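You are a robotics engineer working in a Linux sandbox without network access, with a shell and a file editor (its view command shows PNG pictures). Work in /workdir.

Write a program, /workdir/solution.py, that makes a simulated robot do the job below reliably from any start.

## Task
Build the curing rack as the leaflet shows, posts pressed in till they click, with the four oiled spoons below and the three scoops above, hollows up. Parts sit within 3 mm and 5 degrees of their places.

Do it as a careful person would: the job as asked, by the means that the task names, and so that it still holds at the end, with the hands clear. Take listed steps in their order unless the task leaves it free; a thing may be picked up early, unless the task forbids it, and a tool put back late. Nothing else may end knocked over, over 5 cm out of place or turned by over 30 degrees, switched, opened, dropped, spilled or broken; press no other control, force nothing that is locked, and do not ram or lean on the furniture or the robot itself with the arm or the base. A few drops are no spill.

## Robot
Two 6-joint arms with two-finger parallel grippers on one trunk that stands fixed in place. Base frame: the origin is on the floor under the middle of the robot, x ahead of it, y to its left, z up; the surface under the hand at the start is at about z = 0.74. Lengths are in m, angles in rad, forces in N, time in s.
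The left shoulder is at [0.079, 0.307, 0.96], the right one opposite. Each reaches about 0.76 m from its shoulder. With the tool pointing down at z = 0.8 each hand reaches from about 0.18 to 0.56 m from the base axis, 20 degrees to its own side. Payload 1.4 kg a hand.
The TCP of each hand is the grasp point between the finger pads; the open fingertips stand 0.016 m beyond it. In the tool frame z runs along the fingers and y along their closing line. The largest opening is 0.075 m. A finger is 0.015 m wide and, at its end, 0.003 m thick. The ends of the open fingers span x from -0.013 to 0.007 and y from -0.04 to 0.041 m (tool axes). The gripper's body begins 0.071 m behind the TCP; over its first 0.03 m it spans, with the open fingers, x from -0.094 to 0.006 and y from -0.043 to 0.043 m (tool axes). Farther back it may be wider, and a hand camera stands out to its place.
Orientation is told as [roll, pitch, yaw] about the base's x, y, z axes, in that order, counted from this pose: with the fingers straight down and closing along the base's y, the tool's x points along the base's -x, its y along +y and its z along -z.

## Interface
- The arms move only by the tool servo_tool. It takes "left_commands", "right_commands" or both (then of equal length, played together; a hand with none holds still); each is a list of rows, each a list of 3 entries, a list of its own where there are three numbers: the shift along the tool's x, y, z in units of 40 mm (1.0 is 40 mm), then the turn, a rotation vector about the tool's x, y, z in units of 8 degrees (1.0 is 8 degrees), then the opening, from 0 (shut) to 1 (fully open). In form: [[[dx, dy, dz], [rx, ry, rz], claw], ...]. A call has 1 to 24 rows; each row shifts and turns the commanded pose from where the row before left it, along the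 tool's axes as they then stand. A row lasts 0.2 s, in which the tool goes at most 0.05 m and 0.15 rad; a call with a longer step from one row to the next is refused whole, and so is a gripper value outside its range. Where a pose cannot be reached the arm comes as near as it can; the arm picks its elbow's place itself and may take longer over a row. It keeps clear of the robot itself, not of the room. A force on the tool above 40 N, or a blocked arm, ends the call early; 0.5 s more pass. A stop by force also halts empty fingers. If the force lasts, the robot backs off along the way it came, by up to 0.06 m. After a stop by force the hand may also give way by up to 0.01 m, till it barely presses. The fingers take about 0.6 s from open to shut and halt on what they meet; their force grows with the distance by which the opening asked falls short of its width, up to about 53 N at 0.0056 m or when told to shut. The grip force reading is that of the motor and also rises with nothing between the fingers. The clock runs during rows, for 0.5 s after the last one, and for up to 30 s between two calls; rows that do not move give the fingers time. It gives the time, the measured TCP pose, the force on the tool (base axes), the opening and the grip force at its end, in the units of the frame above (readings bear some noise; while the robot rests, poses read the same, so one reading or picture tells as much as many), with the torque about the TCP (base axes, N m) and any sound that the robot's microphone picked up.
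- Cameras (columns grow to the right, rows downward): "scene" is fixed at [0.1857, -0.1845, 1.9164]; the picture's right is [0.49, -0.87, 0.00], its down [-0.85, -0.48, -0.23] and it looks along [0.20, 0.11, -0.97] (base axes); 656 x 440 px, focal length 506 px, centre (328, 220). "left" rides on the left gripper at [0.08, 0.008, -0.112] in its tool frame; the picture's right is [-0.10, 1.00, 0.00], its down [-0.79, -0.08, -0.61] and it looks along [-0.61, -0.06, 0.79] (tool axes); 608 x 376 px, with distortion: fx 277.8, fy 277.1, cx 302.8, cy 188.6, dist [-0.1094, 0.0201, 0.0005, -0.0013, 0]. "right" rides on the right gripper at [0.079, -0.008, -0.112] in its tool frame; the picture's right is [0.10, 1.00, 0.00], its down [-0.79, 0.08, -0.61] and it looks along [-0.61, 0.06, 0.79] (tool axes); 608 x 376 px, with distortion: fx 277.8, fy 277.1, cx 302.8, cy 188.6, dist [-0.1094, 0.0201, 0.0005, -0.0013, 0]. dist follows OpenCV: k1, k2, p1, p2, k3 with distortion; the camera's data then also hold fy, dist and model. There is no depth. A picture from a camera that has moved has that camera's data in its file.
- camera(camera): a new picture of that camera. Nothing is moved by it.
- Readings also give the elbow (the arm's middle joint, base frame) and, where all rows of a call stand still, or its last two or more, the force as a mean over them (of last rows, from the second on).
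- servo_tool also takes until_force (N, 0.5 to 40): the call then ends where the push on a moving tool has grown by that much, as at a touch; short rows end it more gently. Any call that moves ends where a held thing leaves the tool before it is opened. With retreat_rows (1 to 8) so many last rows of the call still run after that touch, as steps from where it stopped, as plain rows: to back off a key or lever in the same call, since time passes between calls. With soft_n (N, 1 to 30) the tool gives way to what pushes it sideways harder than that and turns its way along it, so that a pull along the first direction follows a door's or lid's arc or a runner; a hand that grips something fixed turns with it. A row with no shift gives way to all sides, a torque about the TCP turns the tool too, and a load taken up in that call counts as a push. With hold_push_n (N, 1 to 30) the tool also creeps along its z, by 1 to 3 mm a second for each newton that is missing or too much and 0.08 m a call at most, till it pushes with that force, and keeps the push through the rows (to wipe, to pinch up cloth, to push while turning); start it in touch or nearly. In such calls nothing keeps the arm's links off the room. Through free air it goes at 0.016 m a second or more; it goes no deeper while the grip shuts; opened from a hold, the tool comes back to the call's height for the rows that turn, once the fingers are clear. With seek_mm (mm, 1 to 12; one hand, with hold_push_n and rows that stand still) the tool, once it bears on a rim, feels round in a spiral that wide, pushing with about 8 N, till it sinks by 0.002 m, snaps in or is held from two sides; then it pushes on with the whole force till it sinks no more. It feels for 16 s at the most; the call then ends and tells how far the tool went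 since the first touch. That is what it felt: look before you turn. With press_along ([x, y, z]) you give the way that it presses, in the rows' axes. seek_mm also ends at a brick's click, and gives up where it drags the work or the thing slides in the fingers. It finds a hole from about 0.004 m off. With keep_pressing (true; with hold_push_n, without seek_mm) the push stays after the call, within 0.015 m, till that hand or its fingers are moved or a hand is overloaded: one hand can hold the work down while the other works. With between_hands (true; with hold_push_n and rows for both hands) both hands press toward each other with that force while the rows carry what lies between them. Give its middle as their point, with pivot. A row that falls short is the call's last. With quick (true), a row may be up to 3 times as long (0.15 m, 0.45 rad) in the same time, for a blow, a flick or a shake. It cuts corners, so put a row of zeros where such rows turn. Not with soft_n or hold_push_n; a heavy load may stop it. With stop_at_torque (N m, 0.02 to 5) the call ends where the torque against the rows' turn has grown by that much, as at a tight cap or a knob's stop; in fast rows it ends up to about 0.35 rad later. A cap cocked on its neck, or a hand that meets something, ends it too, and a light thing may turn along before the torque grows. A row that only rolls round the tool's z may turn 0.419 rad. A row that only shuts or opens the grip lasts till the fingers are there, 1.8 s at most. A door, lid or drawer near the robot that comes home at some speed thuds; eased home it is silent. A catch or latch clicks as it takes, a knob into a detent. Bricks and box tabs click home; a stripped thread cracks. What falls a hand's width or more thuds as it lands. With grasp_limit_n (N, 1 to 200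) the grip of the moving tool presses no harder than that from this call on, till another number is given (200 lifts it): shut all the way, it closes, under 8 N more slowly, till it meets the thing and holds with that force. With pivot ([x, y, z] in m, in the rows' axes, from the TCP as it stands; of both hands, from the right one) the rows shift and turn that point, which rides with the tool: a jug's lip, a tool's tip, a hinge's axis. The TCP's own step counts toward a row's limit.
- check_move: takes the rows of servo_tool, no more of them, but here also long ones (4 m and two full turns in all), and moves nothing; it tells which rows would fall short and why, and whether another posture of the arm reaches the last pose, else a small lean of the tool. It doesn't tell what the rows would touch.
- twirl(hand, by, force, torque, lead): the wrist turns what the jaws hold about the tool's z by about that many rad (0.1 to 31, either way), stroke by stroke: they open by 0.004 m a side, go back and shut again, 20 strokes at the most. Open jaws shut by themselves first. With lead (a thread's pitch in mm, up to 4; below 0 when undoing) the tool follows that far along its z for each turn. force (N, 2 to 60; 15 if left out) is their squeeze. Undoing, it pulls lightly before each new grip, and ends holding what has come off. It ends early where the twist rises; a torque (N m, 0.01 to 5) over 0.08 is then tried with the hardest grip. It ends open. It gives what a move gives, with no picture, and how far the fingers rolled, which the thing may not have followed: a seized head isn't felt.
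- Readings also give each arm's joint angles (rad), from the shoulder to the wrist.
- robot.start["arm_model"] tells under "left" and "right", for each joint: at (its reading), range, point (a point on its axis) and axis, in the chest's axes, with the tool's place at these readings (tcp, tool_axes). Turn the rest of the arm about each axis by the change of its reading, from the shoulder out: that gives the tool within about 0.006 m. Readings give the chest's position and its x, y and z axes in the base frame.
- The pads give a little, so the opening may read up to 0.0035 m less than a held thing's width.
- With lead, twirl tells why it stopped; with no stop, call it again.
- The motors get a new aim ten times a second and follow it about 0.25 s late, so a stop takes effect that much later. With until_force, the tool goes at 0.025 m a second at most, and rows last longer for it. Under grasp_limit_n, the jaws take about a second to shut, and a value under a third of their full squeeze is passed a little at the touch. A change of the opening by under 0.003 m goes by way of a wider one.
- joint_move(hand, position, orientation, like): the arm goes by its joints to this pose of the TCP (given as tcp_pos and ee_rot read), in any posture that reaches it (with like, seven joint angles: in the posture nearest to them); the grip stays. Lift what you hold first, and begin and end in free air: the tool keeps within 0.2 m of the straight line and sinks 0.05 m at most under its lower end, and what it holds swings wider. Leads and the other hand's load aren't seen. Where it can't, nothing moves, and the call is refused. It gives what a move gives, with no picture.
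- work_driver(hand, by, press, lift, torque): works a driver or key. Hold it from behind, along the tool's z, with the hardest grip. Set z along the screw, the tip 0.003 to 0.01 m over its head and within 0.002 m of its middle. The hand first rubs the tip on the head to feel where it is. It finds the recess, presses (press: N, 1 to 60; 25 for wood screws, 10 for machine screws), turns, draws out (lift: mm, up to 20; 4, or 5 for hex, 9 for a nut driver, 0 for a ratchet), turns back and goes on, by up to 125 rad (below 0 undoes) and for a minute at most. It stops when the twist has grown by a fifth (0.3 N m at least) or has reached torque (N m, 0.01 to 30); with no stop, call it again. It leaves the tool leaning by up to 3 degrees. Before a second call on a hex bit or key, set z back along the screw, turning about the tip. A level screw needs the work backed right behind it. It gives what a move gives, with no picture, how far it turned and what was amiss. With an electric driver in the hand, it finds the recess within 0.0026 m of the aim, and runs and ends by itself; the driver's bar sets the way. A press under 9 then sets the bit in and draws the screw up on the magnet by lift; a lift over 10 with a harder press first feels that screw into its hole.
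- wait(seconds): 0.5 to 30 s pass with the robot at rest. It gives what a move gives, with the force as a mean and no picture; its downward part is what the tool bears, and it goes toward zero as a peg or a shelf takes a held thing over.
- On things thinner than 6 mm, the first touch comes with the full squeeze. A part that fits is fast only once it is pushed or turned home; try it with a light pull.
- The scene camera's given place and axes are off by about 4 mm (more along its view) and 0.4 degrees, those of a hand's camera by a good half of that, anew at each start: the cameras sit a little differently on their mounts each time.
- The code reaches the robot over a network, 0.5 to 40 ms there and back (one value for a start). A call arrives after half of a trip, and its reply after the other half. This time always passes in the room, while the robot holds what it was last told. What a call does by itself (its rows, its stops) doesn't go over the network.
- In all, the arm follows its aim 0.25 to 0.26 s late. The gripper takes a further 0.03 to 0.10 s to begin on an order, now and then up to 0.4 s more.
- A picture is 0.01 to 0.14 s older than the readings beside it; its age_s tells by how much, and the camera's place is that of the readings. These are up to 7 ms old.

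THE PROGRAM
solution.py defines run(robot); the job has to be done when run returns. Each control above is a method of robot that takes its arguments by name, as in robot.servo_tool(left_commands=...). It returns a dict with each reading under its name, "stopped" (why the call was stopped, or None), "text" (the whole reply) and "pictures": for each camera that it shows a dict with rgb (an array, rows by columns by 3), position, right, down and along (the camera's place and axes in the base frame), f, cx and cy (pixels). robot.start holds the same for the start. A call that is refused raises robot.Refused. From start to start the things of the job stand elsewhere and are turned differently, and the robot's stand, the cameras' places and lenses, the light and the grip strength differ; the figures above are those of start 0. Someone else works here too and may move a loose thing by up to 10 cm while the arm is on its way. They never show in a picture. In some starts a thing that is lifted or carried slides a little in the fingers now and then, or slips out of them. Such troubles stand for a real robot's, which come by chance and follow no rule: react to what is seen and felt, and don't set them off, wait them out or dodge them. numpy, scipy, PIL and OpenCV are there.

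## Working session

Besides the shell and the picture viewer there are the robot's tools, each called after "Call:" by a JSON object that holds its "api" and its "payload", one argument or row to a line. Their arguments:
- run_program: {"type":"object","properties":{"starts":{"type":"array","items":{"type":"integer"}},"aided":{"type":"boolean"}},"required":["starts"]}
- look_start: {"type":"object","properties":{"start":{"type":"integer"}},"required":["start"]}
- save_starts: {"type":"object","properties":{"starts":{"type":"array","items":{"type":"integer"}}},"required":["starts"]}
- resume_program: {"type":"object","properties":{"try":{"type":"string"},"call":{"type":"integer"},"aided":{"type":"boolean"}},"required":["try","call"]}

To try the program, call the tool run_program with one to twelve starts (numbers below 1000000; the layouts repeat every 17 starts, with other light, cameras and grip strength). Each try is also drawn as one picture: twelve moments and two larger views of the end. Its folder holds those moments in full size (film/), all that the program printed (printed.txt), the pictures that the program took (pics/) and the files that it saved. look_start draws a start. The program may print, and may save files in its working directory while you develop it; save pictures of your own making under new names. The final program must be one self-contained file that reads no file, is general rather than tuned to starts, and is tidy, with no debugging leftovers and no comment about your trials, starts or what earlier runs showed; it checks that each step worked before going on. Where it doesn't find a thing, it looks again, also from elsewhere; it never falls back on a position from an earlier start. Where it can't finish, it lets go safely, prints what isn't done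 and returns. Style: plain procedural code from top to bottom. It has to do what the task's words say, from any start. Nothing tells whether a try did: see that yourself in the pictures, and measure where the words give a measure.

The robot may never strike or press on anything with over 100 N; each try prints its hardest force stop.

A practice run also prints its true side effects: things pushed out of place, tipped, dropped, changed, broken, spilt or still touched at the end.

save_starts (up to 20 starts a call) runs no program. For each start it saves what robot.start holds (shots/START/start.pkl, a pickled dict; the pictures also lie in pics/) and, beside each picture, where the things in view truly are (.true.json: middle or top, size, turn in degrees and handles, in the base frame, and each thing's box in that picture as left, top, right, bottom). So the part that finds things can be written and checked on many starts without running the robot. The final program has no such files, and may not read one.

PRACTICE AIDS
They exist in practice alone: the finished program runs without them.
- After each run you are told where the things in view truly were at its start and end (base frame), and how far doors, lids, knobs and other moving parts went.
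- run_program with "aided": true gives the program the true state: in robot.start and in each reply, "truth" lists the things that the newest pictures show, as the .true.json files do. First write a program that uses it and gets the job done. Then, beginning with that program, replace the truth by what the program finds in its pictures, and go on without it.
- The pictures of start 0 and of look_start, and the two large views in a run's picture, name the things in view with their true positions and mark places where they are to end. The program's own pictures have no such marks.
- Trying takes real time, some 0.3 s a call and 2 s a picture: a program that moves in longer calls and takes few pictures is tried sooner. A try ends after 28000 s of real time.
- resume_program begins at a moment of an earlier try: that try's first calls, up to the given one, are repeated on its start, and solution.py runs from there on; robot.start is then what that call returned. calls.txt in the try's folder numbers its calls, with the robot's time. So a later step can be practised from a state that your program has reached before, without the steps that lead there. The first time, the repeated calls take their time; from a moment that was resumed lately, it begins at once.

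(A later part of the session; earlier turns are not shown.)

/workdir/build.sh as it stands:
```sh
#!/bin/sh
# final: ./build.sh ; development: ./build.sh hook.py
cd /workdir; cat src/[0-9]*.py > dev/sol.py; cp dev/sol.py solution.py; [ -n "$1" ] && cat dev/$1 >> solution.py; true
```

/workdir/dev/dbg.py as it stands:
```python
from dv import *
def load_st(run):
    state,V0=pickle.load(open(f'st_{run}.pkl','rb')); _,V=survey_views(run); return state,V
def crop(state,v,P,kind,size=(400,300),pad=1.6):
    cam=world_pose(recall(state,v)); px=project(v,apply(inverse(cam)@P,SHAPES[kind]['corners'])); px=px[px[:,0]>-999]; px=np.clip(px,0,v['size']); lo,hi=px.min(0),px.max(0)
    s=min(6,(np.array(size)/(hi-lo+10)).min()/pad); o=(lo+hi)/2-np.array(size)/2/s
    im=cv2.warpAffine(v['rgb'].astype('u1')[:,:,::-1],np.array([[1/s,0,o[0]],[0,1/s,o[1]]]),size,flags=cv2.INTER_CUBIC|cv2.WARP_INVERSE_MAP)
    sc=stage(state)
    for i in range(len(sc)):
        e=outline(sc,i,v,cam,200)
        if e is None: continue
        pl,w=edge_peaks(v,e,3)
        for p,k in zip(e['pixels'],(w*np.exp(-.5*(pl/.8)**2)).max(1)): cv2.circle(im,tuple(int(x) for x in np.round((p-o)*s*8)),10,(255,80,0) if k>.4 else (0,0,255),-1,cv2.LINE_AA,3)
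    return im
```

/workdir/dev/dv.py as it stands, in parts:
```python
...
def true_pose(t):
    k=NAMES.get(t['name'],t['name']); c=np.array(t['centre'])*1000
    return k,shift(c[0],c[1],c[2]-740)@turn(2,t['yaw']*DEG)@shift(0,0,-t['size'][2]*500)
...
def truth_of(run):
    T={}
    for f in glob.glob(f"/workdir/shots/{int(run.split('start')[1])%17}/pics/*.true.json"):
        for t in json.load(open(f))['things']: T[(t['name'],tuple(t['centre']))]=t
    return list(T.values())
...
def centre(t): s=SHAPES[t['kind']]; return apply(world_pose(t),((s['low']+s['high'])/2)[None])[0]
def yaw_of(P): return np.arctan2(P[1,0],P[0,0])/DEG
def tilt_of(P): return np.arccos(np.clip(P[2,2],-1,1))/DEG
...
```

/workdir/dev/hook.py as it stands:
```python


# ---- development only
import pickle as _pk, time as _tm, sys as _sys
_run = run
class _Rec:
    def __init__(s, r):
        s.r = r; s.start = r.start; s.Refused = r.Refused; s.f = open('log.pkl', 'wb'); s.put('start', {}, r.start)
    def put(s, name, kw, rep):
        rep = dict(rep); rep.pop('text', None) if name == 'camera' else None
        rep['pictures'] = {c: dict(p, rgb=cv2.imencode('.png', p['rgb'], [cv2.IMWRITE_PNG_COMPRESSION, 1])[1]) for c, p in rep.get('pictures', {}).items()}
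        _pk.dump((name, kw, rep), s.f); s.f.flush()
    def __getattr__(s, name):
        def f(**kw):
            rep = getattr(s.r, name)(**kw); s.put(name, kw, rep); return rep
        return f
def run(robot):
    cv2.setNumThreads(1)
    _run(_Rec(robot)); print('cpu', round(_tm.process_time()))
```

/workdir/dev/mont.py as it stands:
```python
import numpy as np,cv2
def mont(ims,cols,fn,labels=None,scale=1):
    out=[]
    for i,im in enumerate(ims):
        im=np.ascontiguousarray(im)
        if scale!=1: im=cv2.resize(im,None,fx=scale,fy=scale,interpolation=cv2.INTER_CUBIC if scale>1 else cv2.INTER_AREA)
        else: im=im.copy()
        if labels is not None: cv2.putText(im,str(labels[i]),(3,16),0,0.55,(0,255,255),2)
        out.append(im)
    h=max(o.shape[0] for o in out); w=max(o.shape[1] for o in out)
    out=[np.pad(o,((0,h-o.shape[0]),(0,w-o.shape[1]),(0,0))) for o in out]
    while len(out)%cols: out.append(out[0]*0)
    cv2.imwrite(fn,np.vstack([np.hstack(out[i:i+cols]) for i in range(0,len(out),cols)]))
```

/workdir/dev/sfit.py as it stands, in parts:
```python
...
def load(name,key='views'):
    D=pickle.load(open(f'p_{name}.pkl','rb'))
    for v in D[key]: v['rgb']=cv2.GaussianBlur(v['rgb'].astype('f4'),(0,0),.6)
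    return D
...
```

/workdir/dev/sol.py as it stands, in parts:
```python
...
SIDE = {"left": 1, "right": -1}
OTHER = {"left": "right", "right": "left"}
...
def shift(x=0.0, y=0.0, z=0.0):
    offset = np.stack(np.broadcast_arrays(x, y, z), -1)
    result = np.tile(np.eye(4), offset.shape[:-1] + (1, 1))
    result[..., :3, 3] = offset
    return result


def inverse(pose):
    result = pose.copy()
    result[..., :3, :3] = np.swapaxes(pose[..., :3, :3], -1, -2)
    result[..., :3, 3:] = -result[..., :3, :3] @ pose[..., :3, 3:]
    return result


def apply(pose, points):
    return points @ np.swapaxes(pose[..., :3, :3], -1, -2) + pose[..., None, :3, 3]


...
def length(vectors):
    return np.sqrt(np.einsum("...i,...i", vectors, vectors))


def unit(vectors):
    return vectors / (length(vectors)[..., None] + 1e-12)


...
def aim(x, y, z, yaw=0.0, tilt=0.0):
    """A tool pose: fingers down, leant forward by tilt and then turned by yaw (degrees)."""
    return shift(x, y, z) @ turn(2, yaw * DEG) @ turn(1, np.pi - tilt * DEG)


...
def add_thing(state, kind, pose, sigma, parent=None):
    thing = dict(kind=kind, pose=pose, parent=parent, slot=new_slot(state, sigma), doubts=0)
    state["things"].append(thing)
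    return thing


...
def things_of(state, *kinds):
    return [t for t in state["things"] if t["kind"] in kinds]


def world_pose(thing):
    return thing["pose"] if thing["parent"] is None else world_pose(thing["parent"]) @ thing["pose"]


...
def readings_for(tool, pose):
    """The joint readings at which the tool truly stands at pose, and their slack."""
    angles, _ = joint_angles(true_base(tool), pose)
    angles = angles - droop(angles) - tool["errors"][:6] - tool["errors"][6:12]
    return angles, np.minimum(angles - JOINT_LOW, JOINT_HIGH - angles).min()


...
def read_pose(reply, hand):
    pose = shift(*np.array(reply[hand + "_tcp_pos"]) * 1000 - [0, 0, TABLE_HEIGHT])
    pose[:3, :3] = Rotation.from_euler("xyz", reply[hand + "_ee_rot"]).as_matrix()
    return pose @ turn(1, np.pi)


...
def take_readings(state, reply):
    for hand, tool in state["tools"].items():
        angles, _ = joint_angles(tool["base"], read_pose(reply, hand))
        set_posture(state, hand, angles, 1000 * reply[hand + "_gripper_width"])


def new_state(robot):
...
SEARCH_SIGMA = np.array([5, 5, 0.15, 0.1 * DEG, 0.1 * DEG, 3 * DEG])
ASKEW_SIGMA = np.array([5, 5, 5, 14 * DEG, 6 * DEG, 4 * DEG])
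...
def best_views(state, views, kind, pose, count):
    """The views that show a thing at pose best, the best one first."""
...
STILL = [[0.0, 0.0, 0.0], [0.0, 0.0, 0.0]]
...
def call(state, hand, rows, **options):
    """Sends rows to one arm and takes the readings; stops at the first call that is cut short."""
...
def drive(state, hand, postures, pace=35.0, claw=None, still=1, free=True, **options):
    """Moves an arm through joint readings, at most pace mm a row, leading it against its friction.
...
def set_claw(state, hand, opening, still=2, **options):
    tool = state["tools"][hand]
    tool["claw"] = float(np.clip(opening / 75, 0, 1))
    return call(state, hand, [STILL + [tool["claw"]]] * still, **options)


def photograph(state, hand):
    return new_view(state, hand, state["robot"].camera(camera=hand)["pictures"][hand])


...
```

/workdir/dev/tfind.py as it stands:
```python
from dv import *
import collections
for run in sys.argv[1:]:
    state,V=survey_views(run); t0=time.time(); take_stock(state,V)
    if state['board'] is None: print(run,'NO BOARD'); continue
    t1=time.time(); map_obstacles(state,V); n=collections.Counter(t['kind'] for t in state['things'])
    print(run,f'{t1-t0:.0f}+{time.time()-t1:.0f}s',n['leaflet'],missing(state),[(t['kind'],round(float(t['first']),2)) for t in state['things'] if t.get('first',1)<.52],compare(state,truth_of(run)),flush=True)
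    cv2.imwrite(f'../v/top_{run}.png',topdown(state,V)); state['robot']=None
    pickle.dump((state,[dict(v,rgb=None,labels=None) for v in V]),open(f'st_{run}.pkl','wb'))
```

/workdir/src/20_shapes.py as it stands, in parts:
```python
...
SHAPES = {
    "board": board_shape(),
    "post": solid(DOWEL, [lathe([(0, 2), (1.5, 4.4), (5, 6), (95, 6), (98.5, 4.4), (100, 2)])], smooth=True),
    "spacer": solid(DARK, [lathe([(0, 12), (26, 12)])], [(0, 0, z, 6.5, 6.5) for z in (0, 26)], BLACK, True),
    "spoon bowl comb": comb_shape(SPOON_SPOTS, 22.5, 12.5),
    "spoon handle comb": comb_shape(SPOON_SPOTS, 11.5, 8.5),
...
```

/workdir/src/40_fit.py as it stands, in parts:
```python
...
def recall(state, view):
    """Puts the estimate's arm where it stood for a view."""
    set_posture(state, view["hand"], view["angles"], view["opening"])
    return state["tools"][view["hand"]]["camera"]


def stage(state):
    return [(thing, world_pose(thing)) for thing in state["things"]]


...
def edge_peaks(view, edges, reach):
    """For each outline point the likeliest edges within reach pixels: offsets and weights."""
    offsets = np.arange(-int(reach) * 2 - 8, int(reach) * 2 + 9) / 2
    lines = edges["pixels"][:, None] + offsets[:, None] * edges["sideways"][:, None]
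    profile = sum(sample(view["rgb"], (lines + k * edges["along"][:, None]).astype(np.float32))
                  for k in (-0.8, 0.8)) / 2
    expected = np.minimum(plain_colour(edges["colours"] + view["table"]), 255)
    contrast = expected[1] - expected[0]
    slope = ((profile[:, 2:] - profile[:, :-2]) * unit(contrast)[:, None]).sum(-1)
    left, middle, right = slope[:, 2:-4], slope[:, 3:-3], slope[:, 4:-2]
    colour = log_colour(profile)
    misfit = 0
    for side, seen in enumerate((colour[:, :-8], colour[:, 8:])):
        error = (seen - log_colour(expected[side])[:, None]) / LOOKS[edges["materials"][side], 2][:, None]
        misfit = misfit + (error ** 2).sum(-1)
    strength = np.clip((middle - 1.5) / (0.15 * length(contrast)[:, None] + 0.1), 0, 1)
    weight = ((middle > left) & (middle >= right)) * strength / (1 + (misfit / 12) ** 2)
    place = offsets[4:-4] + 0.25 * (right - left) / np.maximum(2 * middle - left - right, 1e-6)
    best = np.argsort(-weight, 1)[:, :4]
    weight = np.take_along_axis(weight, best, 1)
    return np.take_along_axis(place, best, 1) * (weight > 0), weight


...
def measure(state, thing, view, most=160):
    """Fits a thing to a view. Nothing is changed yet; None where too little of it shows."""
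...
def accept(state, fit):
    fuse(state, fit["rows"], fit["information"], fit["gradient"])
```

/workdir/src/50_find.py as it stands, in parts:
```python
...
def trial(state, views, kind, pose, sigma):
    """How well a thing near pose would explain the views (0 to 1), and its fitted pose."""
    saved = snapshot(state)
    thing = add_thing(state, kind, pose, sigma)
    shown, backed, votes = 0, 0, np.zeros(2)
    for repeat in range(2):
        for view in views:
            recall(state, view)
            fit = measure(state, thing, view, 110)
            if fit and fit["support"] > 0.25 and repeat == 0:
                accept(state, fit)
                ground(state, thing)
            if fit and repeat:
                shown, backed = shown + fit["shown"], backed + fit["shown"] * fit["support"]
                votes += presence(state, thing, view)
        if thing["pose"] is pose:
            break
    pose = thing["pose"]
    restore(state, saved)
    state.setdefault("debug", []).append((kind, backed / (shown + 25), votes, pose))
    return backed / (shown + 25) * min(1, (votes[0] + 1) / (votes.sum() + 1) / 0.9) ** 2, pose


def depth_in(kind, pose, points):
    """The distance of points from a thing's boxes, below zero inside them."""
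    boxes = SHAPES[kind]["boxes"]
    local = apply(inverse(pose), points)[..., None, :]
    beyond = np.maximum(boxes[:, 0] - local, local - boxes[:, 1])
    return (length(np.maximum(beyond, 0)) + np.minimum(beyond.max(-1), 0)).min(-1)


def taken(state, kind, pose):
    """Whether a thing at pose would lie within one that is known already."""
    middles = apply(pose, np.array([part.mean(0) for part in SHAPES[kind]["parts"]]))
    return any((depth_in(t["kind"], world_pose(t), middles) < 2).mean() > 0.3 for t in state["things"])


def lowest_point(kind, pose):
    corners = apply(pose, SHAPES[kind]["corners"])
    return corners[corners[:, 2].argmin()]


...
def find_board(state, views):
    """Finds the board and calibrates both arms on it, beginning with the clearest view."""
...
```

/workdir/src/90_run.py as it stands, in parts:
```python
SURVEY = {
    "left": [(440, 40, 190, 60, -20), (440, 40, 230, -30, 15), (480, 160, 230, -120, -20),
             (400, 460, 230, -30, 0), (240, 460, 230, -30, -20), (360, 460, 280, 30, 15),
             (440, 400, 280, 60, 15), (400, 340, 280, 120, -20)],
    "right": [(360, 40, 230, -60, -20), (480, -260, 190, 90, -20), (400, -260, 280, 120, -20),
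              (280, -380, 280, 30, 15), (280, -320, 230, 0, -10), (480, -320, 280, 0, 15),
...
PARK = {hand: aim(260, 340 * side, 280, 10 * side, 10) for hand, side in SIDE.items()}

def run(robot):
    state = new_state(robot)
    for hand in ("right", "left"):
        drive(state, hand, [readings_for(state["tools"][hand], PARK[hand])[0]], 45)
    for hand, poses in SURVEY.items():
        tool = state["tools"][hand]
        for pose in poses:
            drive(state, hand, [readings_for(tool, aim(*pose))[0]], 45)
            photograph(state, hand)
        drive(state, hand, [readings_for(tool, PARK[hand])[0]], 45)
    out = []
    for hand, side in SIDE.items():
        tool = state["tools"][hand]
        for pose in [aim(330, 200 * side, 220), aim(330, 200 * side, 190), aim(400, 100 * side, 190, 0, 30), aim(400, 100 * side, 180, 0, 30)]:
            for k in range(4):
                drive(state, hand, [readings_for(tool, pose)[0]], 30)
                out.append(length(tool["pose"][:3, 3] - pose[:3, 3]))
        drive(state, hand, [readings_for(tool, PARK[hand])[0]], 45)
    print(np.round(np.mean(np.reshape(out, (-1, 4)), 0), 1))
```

```bash
cd /workdir/dev; cat > t11.py <<'E'
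from dbg import *
ims=[]
for n,kind in ((36,'holder'),(34,'scoop'),(35,'spacer'),(35,'spoon')):
    run=f'006_start{n}'; state,V=load_st(run)
    if kind=='holder': P=shift(410,-345,0)
    else:
        for t in truth_of(run):
            k,Q=true_pose(t)
            if k==kind and min([length(centre(x)[:2]-Q[:2,3]) for x in things_of(state,k)]+[99])>30: P=Q
    print(n,kind,P[:3,3],[(round(float(s),2),v,p[:3,3].round(),round(yaw_of(p))) for k,s,v,p in state['debug'] if k==kind and length(p[:2,3]-P[:2,3])<50][:4])
    near=[p for k,s,v,p in state['debug'] if k==kind and length(p[:2,3]-P[:2,3])<50]
    t=add_thing(state,kind,near[0] if near else P,ASKEW_SIGMA*.5 if kind[0:3] in('sco','spo') else SEARCH_SIGMA)
    for v in best_views(state,V,kind,P,3):
        recall(state,v); f=measure(state,t,v); 
        if f: print([i for i,w in enumerate(V) if w is v],round(f['support'],2),round(f['shown']),f['twist'][:3]); accept(state,f)
        ims.append(crop(state,v,t['pose'],kind,(520,330)))
mont(ims,3,'../v/a.png')
E
python t11.py
```

```text
36 holder [ 410. -345.    0.] [(0.2, array([299.,   1.]), array([ 413., -348.,    0.]), 0), (0.21, array([299.,   1.]), array([ 413., -348.,    0.]), 0)]
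[9] 0.27 268 [-0.3  -0.97  2.22]
[15] 0.14 354 [-2.11 -3.14  0.79]
[10] 0.24 210 [0.85 1.11 0.15]
34 scoop [676. 237.  10.] []
[8] 0.08 264 [-0.66  2.83 -2.65]
[1] 0.07 357 [-0.36  3.2  -1.05]
[5] 0.06 204 [-0.4   1.15  2.94]
35 spacer [301.  68.   0.] [(0.42, array([76., 24.]), array([307.,  67.,   0.]), 4), (0.4, array([75., 25.]), array([307.,  67.,   0.]), 1)]
[8] 0.47 111 [0.12 1.67 1.26]
35 spoon [307. 233.  14.] [(0.57, array([298.,   2.]), array([313., 233.,  13.]), -3), (0.57, array([297.,   3.]), array([311., 234.,  13.]), -2), (0.58, array([300.,   0.]), array([313., 232.,  13.]), -3)]
[7] 0.78 360 [-1.38 -1.09 -2.39]
[2] 0.83 375 [0.07 1.43 0.51]
[3] 0.58 378 [ 1.17 -1.85  1.62]
```

View /workdir/v/a.png

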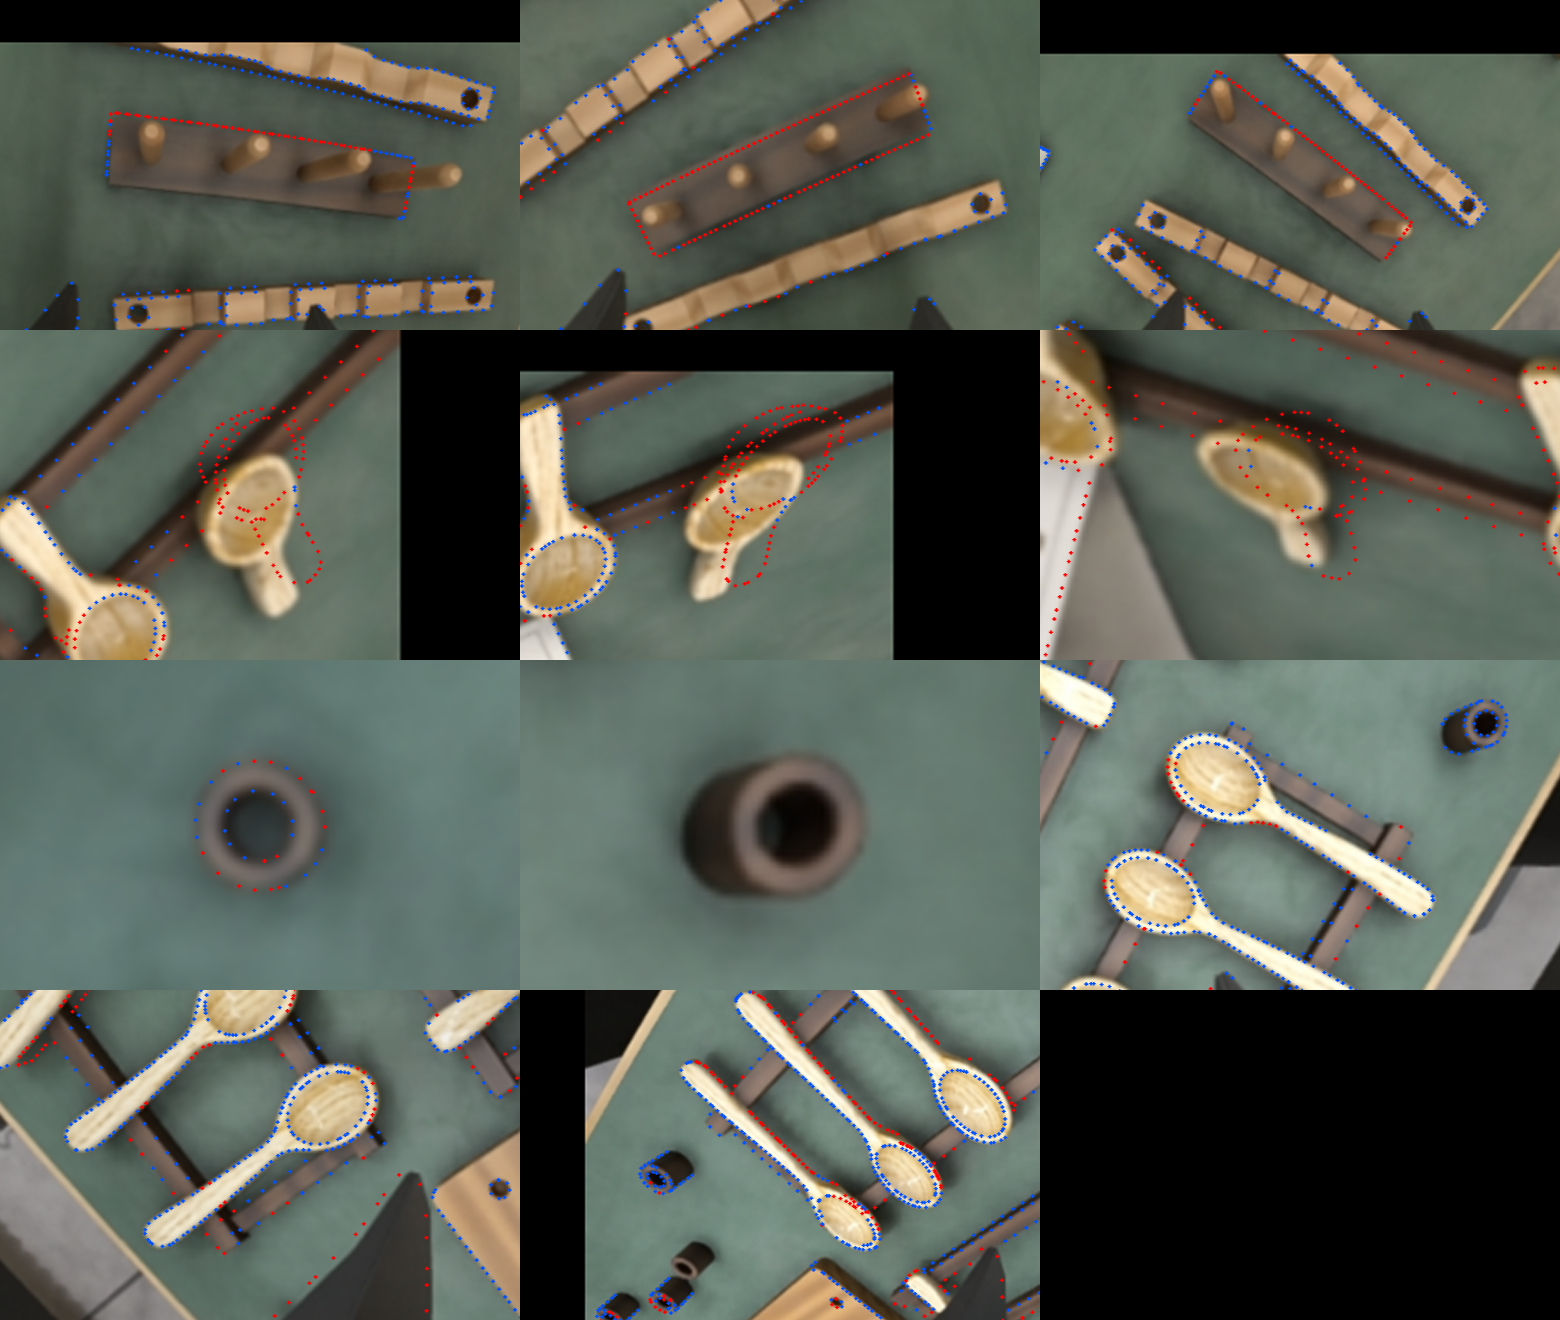

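```bash
cd /workdir; python - <<'E'
p='src/40_fit.py'; s=open(p).read()
s=s.replace('''def stage(state):
    return [(thing, world_pose(thing)) for thing in state["things"]]
''','''def stage(state, view):
    """The things that may show in a view, with their poses."""
    other = state["tools"][OTHER[view["hand"]]]
    return [(thing, world_pose(thing)) for thing in state["things"] if thing["parent"] is not other]
''')
s=s.replace("stage(state)","stage(state, view)")
s=s.replace('''    contrast = expected[1] - expected[0]
''','''    contrast, grey = expected[1] - expected[0], unit(expected.sum(0))
    unsure = np.clip(2 - abs(edges["colours"][1, :, 0] - edges["colours"][0, :, 0]) / 0.25, 0, 1)
    contrast = contrast - grey * (unsure * (contrast * grey).sum(-1))[:, None]
''')
s=s.replace("(middle - 1.5) / (0.15","(middle - 1) / (0.15")
open(p,'w').write(s)
E
sed -i 's/stage(state)/stage(state,v)/' dev/dbg.py;  sed -i 's/stage(state)/stage(state,view)/' dev/dv.py
./build.sh; cd dev; python -c "
from dv import *
state,V=pickle.load(open('st_006_start35.pkl','rb')); print([(centre(t).round(),round(yaw_of(t['pose'])),round(tilt_of(t['pose'])),t['first'].round(2)) for t in things_of(state,'spoon')])"
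(python tfind.py 006_start3{4,5,6,7} > o1.txt 2>&1 &) ; python tfind.py 006_start{38,39,40,41,42};  cat o1.txt
```

```text
[(array([321., 484.,  14.]), -162, 6, np.float64(0.71)), (array([316., 302.,  19.]), -3, 1, np.float64(0.66)), (array([309., 372.,  19.]), 2, 1, np.float64(0.62)), (array([311., 371.,   9.]), 2, 2, np.float64(0.6))]
006_start38 48+7s 1 [] [] rms 0.7 gauge [3.11 6.17] 0.54 
006_start39 45+6s 1 [] [('scoop', 0.5)] rms 0.7 gauge [ 7.18 -0.99] -0.28 MISSING spoon
006_start40 52+6s 1 [] [('scoop', 0.41)] rms 0.7 gauge [1.06 3.59] 0.38 
006_start41 42+6s 1 [] [('scoop', 0.51), ('scoop', 0.5), ('spoon', 0.45)] rms 2.1 gauge [ 7.1  -3.97] -1.07 spoon[-2.  -4.3  6.1] dyaw 3.6 tilt 4/0
006_start42 43+7s 1 [] [('scoop', 0.51), ('scoop', 0.47), ('scoop', 0.46)] rms 0.5 gauge [ 5.72 -6.8 ] -0.20 
006_start34 53+6s 1 [] [] rms 0.7 gauge [-0.63 13.37] 2.05 
006_start35 46+7s 1 [] [] rms 0.7 gauge [-5.68  0.03] -0.36 
006_start36 51+6s 1 [] [('scoop', 0.44)] rms 0.7 gauge [ 2.   10.06] 1.27 
006_start37 42+5s 1 [] [] rms 0.5 gauge [3.59 1.83] 0.06 
```

```bash
cd /workdir; python - <<'E'
p='src/50_find.py'; s=open(p).read()
old=s[s.index('def taken('):s.index('def lowest_point(')]
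new='''def taken(state, kind, pose):
    """Whether a thing at pose would lie within one that is known already."""
    points = apply(pose, SHAPES[kind]["inside"])
    return any((depth_in(t["kind"], world_pose(t), points) < (10 if t["kind"] == kind else 0)).mean() > 0.5
               for t in state["things"] if t["kind"] != "leaflet")


'''
s=s.replace(old,new)
s=s.replace('''    state.setdefault("debug", []).append((kind, backed / (shown + 25), votes, pose))
''','')
s=s.replace('''    local = apply(inverse(pose), points)[..., None, :]
''','''    local = apply(inverse(pose), points)[..., None, :]
    if kind in ("post", "spacer"):
        local[..., 0], local[..., 1] = length(local[..., :2]), 0
''')
open(p,'w').write(s)
p='src/90_run.py'; s=open(p).read()
s=s[:s.index('def run(')]+'''def run(robot):
    state = new_state(robot)
    views = []
    for hand in ("right", "left"):
        drive(state, hand, [readings_for(state["tools"][hand], PARK[hand])[0]], 45)
    for hand, poses in SURVEY.items():
        tool = state["tools"][hand]
        for pose in poses:
            drive(state, hand, [readings_for(tool, aim(*pose))[0]], 45)
            views.append(photograph(state, hand))
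        drive(state, hand, [readings_for(tool, PARK[hand])[0]], 45)
    state["board"] = find_board(state, views)
    take_readings(state, state["reply"])
    if state["board"] is None:
        return print("no board")
    x, y = state["board"]["pose"][:2, 3]
    hand = "right" if y < 60 else "left"
    tool = state["tools"][hand]
    for tilt in (10, 40):
        pose = aim(x - 30, y + 60 * SIDE[hand], 0, -30 * SIDE[hand], tilt)
        drive(state, hand, [readings_for(tool, shift(z=150) @ pose)[0]], 40, claw=0)
        drive(state, hand, [readings_for(tool, shift(z=z) @ pose)[0] for z in (100, 70, 45)], 20)
        for z in range(42, 0, -4):
            r = drive(state, hand, [readings_for(tool, shift(z=z) @ pose)[0]], 10, free=False, still=2)
            if r["stopped"] or abs(r[hand + "_mean force"][2]) > 26:
                break
        drive(state, hand, [readings_for(tool, shift(z=z) @ pose)[0] for z in (45, 100, 150)], 20, free=False)
        drive(state, hand, [readings_for(tool, shift(z=z) @ pose)[0] for z in (100, 70, 50)], 20)
        r = drive(state, hand, [readings_for(tool, shift(z=10) @ pose)[0]], 10, until_force=10)
        print(r["stopped"], tool["pose"][2, 3].round(1))
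        set_claw(state, hand, 0)
        r = call(state, hand, [STILL + [0.0]] * 12, hold_push_n=20, press_along=list(-tool["pose"][2, :3]))
        print(r["stopped"], tool["pose"][2, 3].round(1), r[hand + "_wrist_force"])
        set_claw(state, hand, 0)
        tool["command"] = read_pose(state["reply"], hand)
        drive(state, hand, [readings_for(tool, shift(z=z) @ pose)[0] for z in (45, 100, 150)], 20, free=False)
    drive(state, hand, [readings_for(tool, PARK[hand])[0]], 45)
'''
open(p,'w').write(s)
E
./build.sh hook.py
```

```text
(no output)
```

Call:
{"api": "run_program", "payload": {
  "starts": [43,44,45,46,47,48,49,50]
}}

```text
start 43: the program ran to its end; ended at 125 s after 68 calls; force stops 1, the hardest at 40 N; side effects: none; picture: runs/007_start43/film.png
truly, at the start (base frame, m): drip board middle [0.375, 0.005, 0.749], turned -89.0 degrees; spacer middle [0.501, 0.103, 0.753], turned 133.0 degrees; spacer middle [0.255, 0.076, 0.753], turned 147.0 degrees; spacer middle [0.25, -0.116, 0.753], turned 114.0 degrees; spacer middle [0.572, -0.025, 0.753], turned 179.0 degrees; spoon handle comb middle [0.386, -0.256, 0.751], turned -6.0 degrees; spoon bowl comb middle [0.36, -0.167, 0.751], turned -1.0 degrees; oiled spoon middle [0.32, 0.471, 0.75], turned 71.0 degrees; oiled spoon middle [0.317, 0.342, 0.76], turned -3.0 degrees; oiled spoon middle [0.313, 0.273, 0.76], turned -3.0 degrees; oiled spoon middle [0.31, 0.204, 0.76], turned -3.0 degrees; scoop handle comb middle [0.207, -0.368, 0.751], turned 92.0 degrees; scoop bowl comb middle [0.527, -0.531, 0.751], turned -178.0 degrees; oiled scoop middle [0.588, 0.456, 0.758], turned -10.0 degrees; oiled scoop middle [0.587, 0.376, 0.758], turned -1.0 degrees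; oiled scoop middle [0.564, 0.259, 0.765], turned 13.0 degrees
truly, at the end (base frame, m): drip board middle [0.368, -0.002, 0.749], turned -90.0 degrees; spacer middle [0.501, 0.103, 0.753], turned 133.0 degrees; spacer middle [0.255, 0.076, 0.753], turned 147.0 degrees; spacer middle [0.25, -0.116, 0.753], turned 114.0 degrees; spacer middle [0.572, -0.025, 0.753], turned 179.0 degrees; spoon handle comb middle [0.386, -0.256, 0.751], turned -6.0 degrees; spoon bowl comb middle [0.36, -0.167, 0.751], turned -1.0 degrees; oiled spoon middle [0.32, 0.471, 0.75], turned 71.0 degrees; oiled spoon middle [0.317, 0.342, 0.76], turned -3.0 degrees; oiled spoon middle [0.313, 0.273, 0.76], turned -3.0 degrees; oiled spoon middle [0.31, 0.204, 0.76], turned -3.0 degrees; scoop handle comb middle [0.207, -0.368, 0.751], turned 92.0 degrees; scoop bowl comb middle [0.527, -0.531, 0.751], turned -178.0 degrees; oiled scoop middle [0.588, 0.456, 0.758], turned -10.0 degrees; oiled scoop middle [0.587, 0.376, 0.758], turned -1.0 degrees; oiled scoop middle [0.564, 0.259, 0.765], turned 13.0 degrees
stopped in row 5 (right hand): the force on the tool changed by as much as was asked; the commanded pose now lies on the row's line, as far along as the tool got 32.9
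None 30.3 [-1.6, -1.5, 22.4]
stopped in row 5 (right hand): the force on the tool passed its limit at 40 N (the readings are from after the stop); the commanded pose is now the measured one 34.3
None 28.8 [-1.7, -1.4, 14.1]
cpu 8

start 44: the program ran to its end; ended at 123 s after 68 calls; force stops 1, the hardest at 40 N; side effects: none; picture: runs/007_start44/film.png
truly, at the start (base frame, m): drip board middle [0.476, 0.069, 0.749], turned -88.0 degrees; spacer middle [0.304, 0.109, 0.753], turned 51.0 degrees; spacer middle [0.354, -0.104, 0.753], turned -168.0 degrees; spacer middle [0.28, -0.002, 0.753], turned 23.0 degrees; spacer middle [0.363, 0.097, 0.753], turned -71.0 degrees; spoon handle comb middle [0.609, -0.062, 0.751], turned -90.0 degrees; spoon bowl comb middle [0.433, -0.15, 0.751], turned 2.0 degrees; oiled spoon middle [0.364, 0.468, 0.76], turned -1.0 degrees; oiled spoon middle [0.362, 0.399, 0.76], turned -1.0 degrees; oiled spoon middle [0.361, 0.33, 0.76], turned -1.0 degrees; oiled spoon middle [0.36, 0.261, 0.76], turned -1.0 degrees; scoop handle comb middle [0.388, -0.227, 0.751], turned 6.0 degrees; scoop bowl comb middle [0.436, -0.296, 0.751], turned -3.0 degrees; oiled scoop middle [0.624, 0.37, 0.764], turned -31.0 degrees; oiled scoop middle [0.468, 0.542, 0.75], turned 2.0 degrees; oiled scoop middle [0.6, 0.286, 0.764], turned -9.0 degrees
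truly, at the end (base frame, m): drip board middle [0.481, 0.066, 0.749], turned -89.0 degrees; spacer middle [0.304, 0.109, 0.753], turned 51.0 degrees; spacer middle [0.354, -0.104, 0.753], turned -168.0 degrees; spacer middle [0.28, -0.002, 0.753], turned 23.0 degrees; spacer middle [0.363, 0.097, 0.753], turned -71.0 degrees; spoon handle comb middle [0.609, -0.062, 0.751], turned -90.0 degrees; spoon bowl comb middle [0.433, -0.15, 0.751], turned 2.0 degrees; oiled spoon middle [0.364, 0.468, 0.76], turned -1.0 degrees; oiled spoon middle [0.362, 0.399, 0.76], turned -1.0 degrees; oiled spoon middle [0.361, 0.33, 0.76], turned -1.0 degrees; oiled spoon middle [0.36, 0.261, 0.76], turned -1.0 degrees; scoop handle comb middle [0.388, -0.227, 0.751], turned 6.0 degrees; scoop bowl comb middle [0.436, -0.296, 0.751], turned -3.0 degrees; oiled scoop middle [0.624, 0.37, 0.764], turned -31.0 degrees; oiled scoop middle [0.468, 0.542, 0.75], turned 2.0 degrees; oiled scoop middle [0.6, 0.286, 0.764], turned -9.0 degrees
stopped in row 5 (left hand): the force on the tool changed by as much as was asked; the commanded pose now lies on the row's line, as far along as the tool got 33.4
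None 30.7 [-4.6, 2.5, 21.2]
stopped in row 5 (left hand): the force on the tool changed by as much as was asked; the commanded pose now lies on the row's line, as far along as the tool got 33.5
stopped in row 4 (left hand): the force on the tool passed its limit at 40 N (the readings are from after the stop); the commanded pose is now the measured one 32.8 [0.7, -0.4, -2.0]
cpu 9

start 45: the program ran to its end; ended at 125 s after 68 calls; force stops 1, the hardest at 40 N; side effects: none; picture: runs/007_start45/film.png
truly, at the start (base frame, m): drip board middle [0.48, 0.05, 0.749], turned -90.0 degrees; spacer middle [0.369, 0.042, 0.753], turned 4.0 degrees; spacer middle [0.298, 0.092, 0.753], turned -150.0 degrees; spacer middle [0.623, 0.014, 0.753], turned 62.0 degrees; spacer middle [0.344, -0.009, 0.753], turned 148.0 degrees; spoon handle comb middle [0.51, -0.266, 0.751], turned 9.0 degrees; spoon bowl comb middle [0.432, -0.139, 0.751], turned 0.0 degrees; oiled spoon middle [0.355, 0.499, 0.76], turned -7.0 degrees; oiled spoon middle [0.346, 0.431, 0.76], turned -7.0 degrees; oiled spoon middle [0.614, 0.441, 0.757], turned 3.0 degrees; oiled spoon middle [0.368, 0.281, 0.76], turned -23.0 degrees; scoop handle comb middle [0.508, -0.197, 0.751], turned -4.0 degrees; scoop bowl comb middle [0.246, -0.273, 0.751], turned 91.0 degrees; oiled scoop middle [0.52, 0.554, 0.75], turned -7.0 degrees; oiled scoop middle [0.554, 0.367, 0.764], turned -2.0 degrees; oiled scoop middle [0.562, 0.266, 0.758], turned -87.0 degrees
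truly, at the end (base frame, m): drip board middle [0.493, 0.059, 0.749], turned -88.0 degrees; spacer middle [0.369, 0.042, 0.753], turned 4.0 degrees; spacer middle [0.298, 0.092, 0.753], turned -150.0 degrees; spacer middle [0.623, 0.014, 0.753], turned 62.0 degrees; spacer middle [0.344, -0.009, 0.753], turned 148.0 degrees; spoon handle comb middle [0.51, -0.266, 0.751], turned 9.0 degrees; spoon bowl comb middle [0.432, -0.139, 0.751], turned 0.0 degrees; oiled spoon middle [0.355, 0.499, 0.76], turned -7.0 degrees; oiled spoon middle [0.346, 0.431, 0.76], turned -7.0 degrees; oiled spoon middle [0.614, 0.441, 0.757], turned 3.0 degrees; oiled spoon middle [0.368, 0.281, 0.76], turned -23.0 degrees; scoop handle comb middle [0.508, -0.197, 0.751], turned -4.0 degrees; scoop bowl comb middle [0.246, -0.273, 0.751], turned 91.0 degrees; oiled scoop middle [0.52, 0.554, 0.75], turned -7.0 degrees; oiled scoop middle [0.554, 0.367, 0.764], turned -2.0 degrees; oiled scoop middle [0.562, 0.266, 0.758], turned -87.0 degrees
stopped in row 5 (right hand): the force on the tool changed by as much as was asked; the commanded pose now lies on the row's line, as far along as the tool got 33.9
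None 29.8 [-5.0, -3.4, 20.5]
stopped in row 5 (right hand): the force on the tool changed by as much as was asked; the commanded pose now lies on the row's line, as far along as the tool got 35.8
None 31.5 [-8.1, -5.6, 21.2]
cpu 9

start 46: the program ran to its end; ended at 61 s after 36 calls; force stops 0; side effects: none; picture: runs/007_start46/film.png
truly, at the start (base frame, m): drip board middle [0.516, -0.023, 0.749], turned -89.0 degrees; spacer middle [0.353, 0.119, 0.753], turned -175.0 degrees; spacer middle [0.312, -0.081, 0.753], turned -156.0 degrees; spacer middle [0.3, 0.021, 0.753], turned -178.0 degrees; spacer middle [0.34, -0.025, 0.753], turned -47.0 degrees; spoon handle comb middle [0.395, -0.312, 0.751], turned 2.0 degrees; spoon bowl comb middle [0.43, -0.195, 0.751], turned 0.0 degrees; oiled spoon middle [0.324, 0.476, 0.76], turned -5.0 degrees; oiled spoon middle [0.354, 0.386, 0.76], turned -8.0 degrees; oiled spoon middle [0.345, 0.318, 0.76], turned -8.0 degrees; oiled spoon middle [0.345, 0.233, 0.76], turned -19.0 degrees; scoop handle comb middle [0.423, -0.242, 0.751], turned -4.0 degrees; scoop bowl comb middle [0.465, -0.398, 0.751], turned -8.0 degrees; oiled scoop middle [0.526, 0.478, 0.755], turned -81.0 degrees; oiled scoop middle [0.646, 0.375, 0.75], turned -78.0 degrees; oiled scoop middle [0.519, 0.285, 0.756], turned -115.0 degrees
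truly, at the end (base frame, m): drip board middle [0.516, -0.023, 0.749], turned -89.0 degrees; spacer middle [0.353, 0.119, 0.753], turned -175.0 degrees; spacer middle [0.312, -0.081, 0.753], turned -156.0 degrees; spacer middle [0.3, 0.021, 0.753], turned -178.0 degrees; spacer middle [0.34, -0.025, 0.753], turned -47.0 degrees; spoon handle comb middle [0.395, -0.312, 0.751], turned 2.0 degrees; spoon bowl comb middle [0.43, -0.195, 0.751], turned 0.0 degrees; oiled spoon middle [0.324, 0.476, 0.76], turned -5.0 degrees; oiled spoon middle [0.354, 0.386, 0.76], turned -8.0 degrees; oiled spoon middle [0.345, 0.318, 0.76], turned -8.0 degrees; oiled spoon middle [0.345, 0.233, 0.76], turned -19.0 degrees; scoop handle comb middle [0.423, -0.242, 0.751], turned -4.0 degrees; scoop bowl comb middle [0.465, -0.398, 0.751], turned -8.0 degrees; oiled scoop middle [0.526, 0.478, 0.755], turned -81.0 degrees; oiled scoop middle [0.646, 0.375, 0.75], turned -78.0 degrees; oiled scoop middle [0.519, 0.285, 0.756], turned -115.0 degrees
no board
cpu 10

start 47: the program ran to its end; ended at 129 s after 70 calls; force stops 0; side effects: none; picture: runs/007_start47/film.png
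truly, at the start (base frame, m): drip board middle [0.472, 0.036, 0.749], turned -82.0 degrees; spacer middle [0.319, 0.081, 0.753], turned 180.0 degrees; spacer middle [0.305, 0.136, 0.753], turned 41.0 degrees; spacer middle [0.235, 0.095, 0.753], turned 112.0 degrees; spacer middle [0.344, 0.009, 0.753], turned 170.0 degrees; spoon handle comb middle [0.397, -0.253, 0.751], turned -1.0 degrees; spoon bowl comb middle [0.345, -0.164, 0.751], turned 2.0 degrees; oiled spoon middle [0.308, 0.489, 0.76], turned -6.0 degrees; oiled spoon middle [0.301, 0.421, 0.76], turned -6.0 degrees; oiled spoon middle [0.293, 0.352, 0.76], turned -6.0 degrees; oiled spoon middle [0.286, 0.283, 0.76], turned -6.0 degrees; scoop handle comb middle [0.431, -0.211, 0.751], turned 0.0 degrees; scoop bowl comb middle [0.366, -0.34, 0.751], turned 3.0 degrees; oiled scoop middle [0.48, 0.558, 0.758], turned 29.0 degrees; oiled scoop middle [0.507, 0.446, 0.756], turned -81.0 degrees; oiled scoop middle [0.511, 0.325, 0.764], turned 7.0 degrees
truly, at the end (base frame, m): drip board middle [0.473, 0.037, 0.749], turned -83.0 degrees; spacer middle [0.319, 0.081, 0.753], turned 180.0 degrees; spacer middle [0.305, 0.136, 0.753], turned 41.0 degrees; spacer middle [0.235, 0.095, 0.753], turned 112.0 degrees; spacer middle [0.344, 0.009, 0.753], turned 170.0 degrees; spoon handle comb middle [0.397, -0.253, 0.751], turned -1.0 degrees; spoon bowl comb middle [0.345, -0.164, 0.751], turned 2.0 degrees; oiled spoon middle [0.308, 0.489, 0.76], turned -6.0 degrees; oiled spoon middle [0.301, 0.421, 0.76], turned -6.0 degrees; oiled spoon middle [0.293, 0.352, 0.76], turned -6.0 degrees; oiled spoon middle [0.286, 0.283, 0.76], turned -6.0 degrees; scoop handle comb middle [0.431, -0.211,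 0.751], turned 0.0 degrees; scoop bowl comb middle [0.366, -0.34, 0.751], turned 3.0 degrees; oiled scoop middle [0.48, 0.558, 0.758], turned 29.0 degrees; oiled scoop middle [0.507, 0.446, 0.756], turned -81.0 degrees; oiled scoop middle [0.511, 0.325, 0.764], turned 7.0 degrees
stopped in row 5 (right hand): the force on the tool changed by as much as was asked; the commanded pose now lies on the row's line, as far along as the tool got 31.5
None 27.4 [1.1, 0.3, 21.5]
stopped in row 5 (right hand): the force on the tool changed by as much as was asked; the commanded pose now lies on the row's line, as far along as the tool got 31.1
None 23.9 [-0.4, -0.3, 14.0]
cpu 9

start 48: the program ran to its end; ended at 126 s after 71 calls; force stops 1, the hardest at 40 N; side effects: none; picture: runs/007_start48/film.png
truly, at the start (base frame, m): drip board middle [0.416, 0.044, 0.749], turned -93.0 degrees; spacer middle [0.302, 0.187, 0.753], turned -152.0 degrees; spacer middle [0.296, 0.138, 0.753], turned -72.0 degrees; spacer middle [0.241, 0.179, 0.753], turned 43.0 degrees; spacer middle [0.565, -0.004, 0.753], turned -80.0 degrees; spoon handle comb middle [0.347, -0.302, 0.751], turned 179.0 degrees; spoon bowl comb middle [0.336, -0.17, 0.751], turned 4.0 degrees; oiled spoon middle [0.316, 0.541, 0.76], turned -174.0 degrees; oiled spoon middle [0.334, 0.447, 0.76], turned -3.0 degrees; oiled spoon middle [0.232, 0.018, 0.746], turned 77.0 degrees; oiled spoon middle [0.327, 0.309, 0.76], turned -3.0 degrees; scoop handle comb middle [0.378, -0.243, 0.751], turned -4.0 degrees; scoop bowl comb middle [0.39, -0.478, 0.751], turned -12.0 degrees; oiled scoop middle [0.535, 0.54, 0.75], turned -27.0 degrees; oiled scoop middle [0.492, 0.415, 0.75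], turned 98.0 degrees; oiled scoop middle [0.561, 0.206, 0.75], turned 89.0 degrees
truly, at the end (base frame, m): drip board middle [0.408, 0.037, 0.749], turned -93.0 degrees; spacer middle [0.302, 0.187, 0.753], turned -152.0 degrees; spacer middle [0.296, 0.138, 0.753], turned -72.0 degrees; spacer middle [0.241, 0.179, 0.753], turned 43.0 degrees; spacer middle [0.565, -0.004, 0.753], turned -80.0 degrees; spoon handle comb middle [0.347, -0.302, 0.751], turned 179.0 degrees; spoon bowl comb middle [0.336, -0.17, 0.751], turned 4.0 degrees; oiled spoon middle [0.316, 0.541, 0.76], turned -174.0 degrees; oiled spoon middle [0.334, 0.447, 0.76], turned -3.0 degrees; oiled spoon middle [0.232, 0.018, 0.746], turned 77.0 degrees; oiled spoon middle [0.327, 0.309, 0.76], turned -3.0 degrees; scoop handle comb middle [0.378, -0.243, 0.751], turned -4.0 degrees; scoop bowl comb middle [0.39, -0.478, 0.751], turned -12.0 degrees; oiled scoop middle [0.535, 0.54, 0.75], turned -27.0 degrees; oiled scoop middle [0.492, 0.415, 0.75], turned 98.0 degrees; oiled scoop middle [0.561, 0.206, 0.75], turned 89.0 degrees
stopped in row 6 (right hand): the force on the tool changed by as much as was asked; the commanded pose now lies on the row's line, as far along as the tool got 29.1
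None 26.3 [-3.7, -3.1, 20.7]
stopped in row 6 (right hand): the force on the tool changed by as much as was asked; the commanded pose now lies on the row's line, as far along as the tool got 28.9
stopped in row 4 (right hand): the force on the tool passed its limit at 40 N (the readings are from after the stop); the commanded pose is now the measured one 28.3 [2.6, 2.7, -2.6]
cpu 9

start 49: the program ran to its end; ended at 122 s after 67 calls; force stops 2, the hardest at 40 N; side effects: none; picture: runs/007_start49/film.png
truly, at the start (base frame, m): drip board middle [0.436, 0.135, 0.749], turned -91.0 degrees; spacer middle [0.233, 0.237, 0.753], turned 171.0 degrees; spacer middle [0.233, 0.196, 0.753], turned -1.0 degrees; spacer middle [0.308, 0.013, 0.753], turned -39.0 degrees; spacer middle [0.552, 0.191, 0.753], turned 38.0 degrees; spoon handle comb middle [0.383, -0.147, 0.751], turned 1.0 degrees; spoon bowl comb middle [0.356, -0.035, 0.751], turned 0.0 degrees; oiled spoon middle [0.303, 0.642, 0.754], turned -141.0 degrees; oiled spoon middle [0.31, 0.528, 0.76], turned 6.0 degrees; oiled spoon middle [0.317, 0.459, 0.76], turned 6.0 degrees; oiled spoon middle [0.324, 0.39, 0.76], turned 6.0 degrees; scoop handle comb middle [0.383, -0.095, 0.751], turned -4.0 degrees; scoop bowl comb middle [0.412, -0.395, 0.751], turned -174.0 degrees; oiled scoop middle [0.595, 0.625, 0.75], turned -123.0 degrees; oiled scoop middle [0.492, 0.519, 0.754], turned -90.0 degrees; oiled scoop middle [0.509, 0.41, 0.764], turned -1.0 degrees
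truly, at the end (base frame, m): drip board middle [0.453, 0.127, 0.749], turned -93.0 degrees; spacer middle [0.233, 0.237, 0.753], turned 171.0 degrees; spacer middle [0.233, 0.196, 0.753], turned -1.0 degrees; spacer middle [0.308, 0.013, 0.753], turned -39.0 degrees; spacer middle [0.552, 0.191, 0.753], turned 38.0 degrees; spoon handle comb middle [0.383, -0.147, 0.751], turned 1.0 degrees; spoon bowl comb middle [0.356, -0.035, 0.751], turned 0.0 degrees; oiled spoon middle [0.303, 0.642, 0.754], turned -141.0 degrees; oiled spoon middle [0.31, 0.528, 0.76], turned 6.0 degrees; oiled spoon middle [0.317, 0.459, 0.76], turned 6.0 degrees; oiled spoon middle [0.324, 0.39, 0.76], turned 6.0 degrees; scoop handle comb middle [0.383, -0.095, 0.751], turned -4.0 degrees; scoop bowl comb middle [0.412, -0.395, 0.751], turned -174.0 degrees; oiled scoop middle [0.595, 0.625, 0.75], turned -123.0 degrees; oiled scoop middle [0.492, 0.519, 0.754], turned -90.0 degrees; oiled scoop middle [0.509, 0.41, 0.764], turned -1.0 degrees
stopped in row 6 (left hand): the force on the tool changed by as much as was asked; the commanded pose now lies on the row's line, as far along as the tool got 30.7
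None 28.7 [1.0, -1.1, 21.2]
stopped in row 4 (left hand): the force on the tool passed its limit at 40 N (the readings are from after the stop); the commanded pose is now the measured one 31.1
None 28.3 [-0.2, 0.4, 10.8]
cpu 8

start 50: the program ran to its end; ended at 122 s after 66 calls; force stops 0; side effects: none; picture: runs/007_start50/film.png
truly, at the start (base frame, m): drip board middle [0.48, -0.05, 0.749], turned -90.0 degrees; spacer middle [0.334, -0.097, 0.753], turned 110.0 degrees; spacer middle [0.267, -0.302, 0.753], turned -14.0 degrees; spacer middle [0.283, -0.063, 0.753], turned -83.0 degrees; spacer middle [0.287, -0.163, 0.753], turned 74.0 degrees; spoon handle comb middle [0.43, -0.357, 0.751], turned 0.0 degrees; spoon bowl comb middle [0.429, -0.231, 0.751], turned 2.0 degrees; oiled spoon middle [0.356, 0.452, 0.746], turned 22.0 degrees; oiled spoon middle [0.454, 0.327, 0.76], turned -28.0 degrees; oiled spoon middle [0.421, 0.266, 0.76], turned -28.0 degrees; oiled spoon middle [0.389, 0.205, 0.76], turned -28.0 degrees; scoop handle comb middle [0.473, -0.296, 0.751], turned 178.0 degrees; scoop bowl comb middle [0.45, -0.438, 0.751], turned 5.0 degrees; oiled scoop middle [0.644, 0.422, 0.754], turned 97.0 degrees; oiled scoop middle [0.73, 0.251, 0.75], turned -74.0 degrees; oiled scoop middle [0.618, 0.166, 0.754], turned 96.0 degrees
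truly, at the end (base frame, m): drip board middle [0.476, -0.052, 0.749], turned -91.0 degrees; spacer middle [0.334, -0.097, 0.753], turned 110.0 degrees; spacer middle [0.267, -0.302, 0.753], turned -14.0 degrees; spacer middle [0.283, -0.063, 0.753], turned -83.0 degrees; spacer middle [0.287, -0.163, 0.753], turned 74.0 degrees; spoon handle comb middle [0.43, -0.357, 0.751], turned 0.0 degrees; spoon bowl comb middle [0.429, -0.231, 0.751], turned 2.0 degrees; oiled spoon middle [0.356, 0.452, 0.746], turned 22.0 degrees; oiled spoon middle [0.454, 0.327, 0.76], turned -28.0 degrees; oiled spoon middle [0.421, 0.266, 0.76], turned -28.0 degrees; oiled spoon middle [0.389, 0.205, 0.76], turned -28.0 degrees; scoop handle comb middle [0.473, -0.296, 0.751], turned 178.0 degrees; scoop bowl comb middle [0.45, -0.438, 0.751], turned 5.0 degrees; oiled scoop middle [0.644, 0.422, 0.754], turned 97.0 degrees; oiled scoop middle [0.73, 0.251, 0.75], turned -74.0 degrees; oiled scoop middle [0.618, 0.166, 0.754], turned 96.0 degrees
stopped in row 5 (right hand): the force on the tool changed by as much as was asked; the commanded pose now lies on the row's line, as far along as the tool got 37.8
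None 34.9 [-5.7, -1.9, 21.2]
stopped in row 5 (right hand): the force on the tool changed by as much as was asked; the commanded pose now lies on the row's line, as far along as the tool got 37.1
None 30.2 [-1.1, -1.1, 14.4]
cpu 9
```

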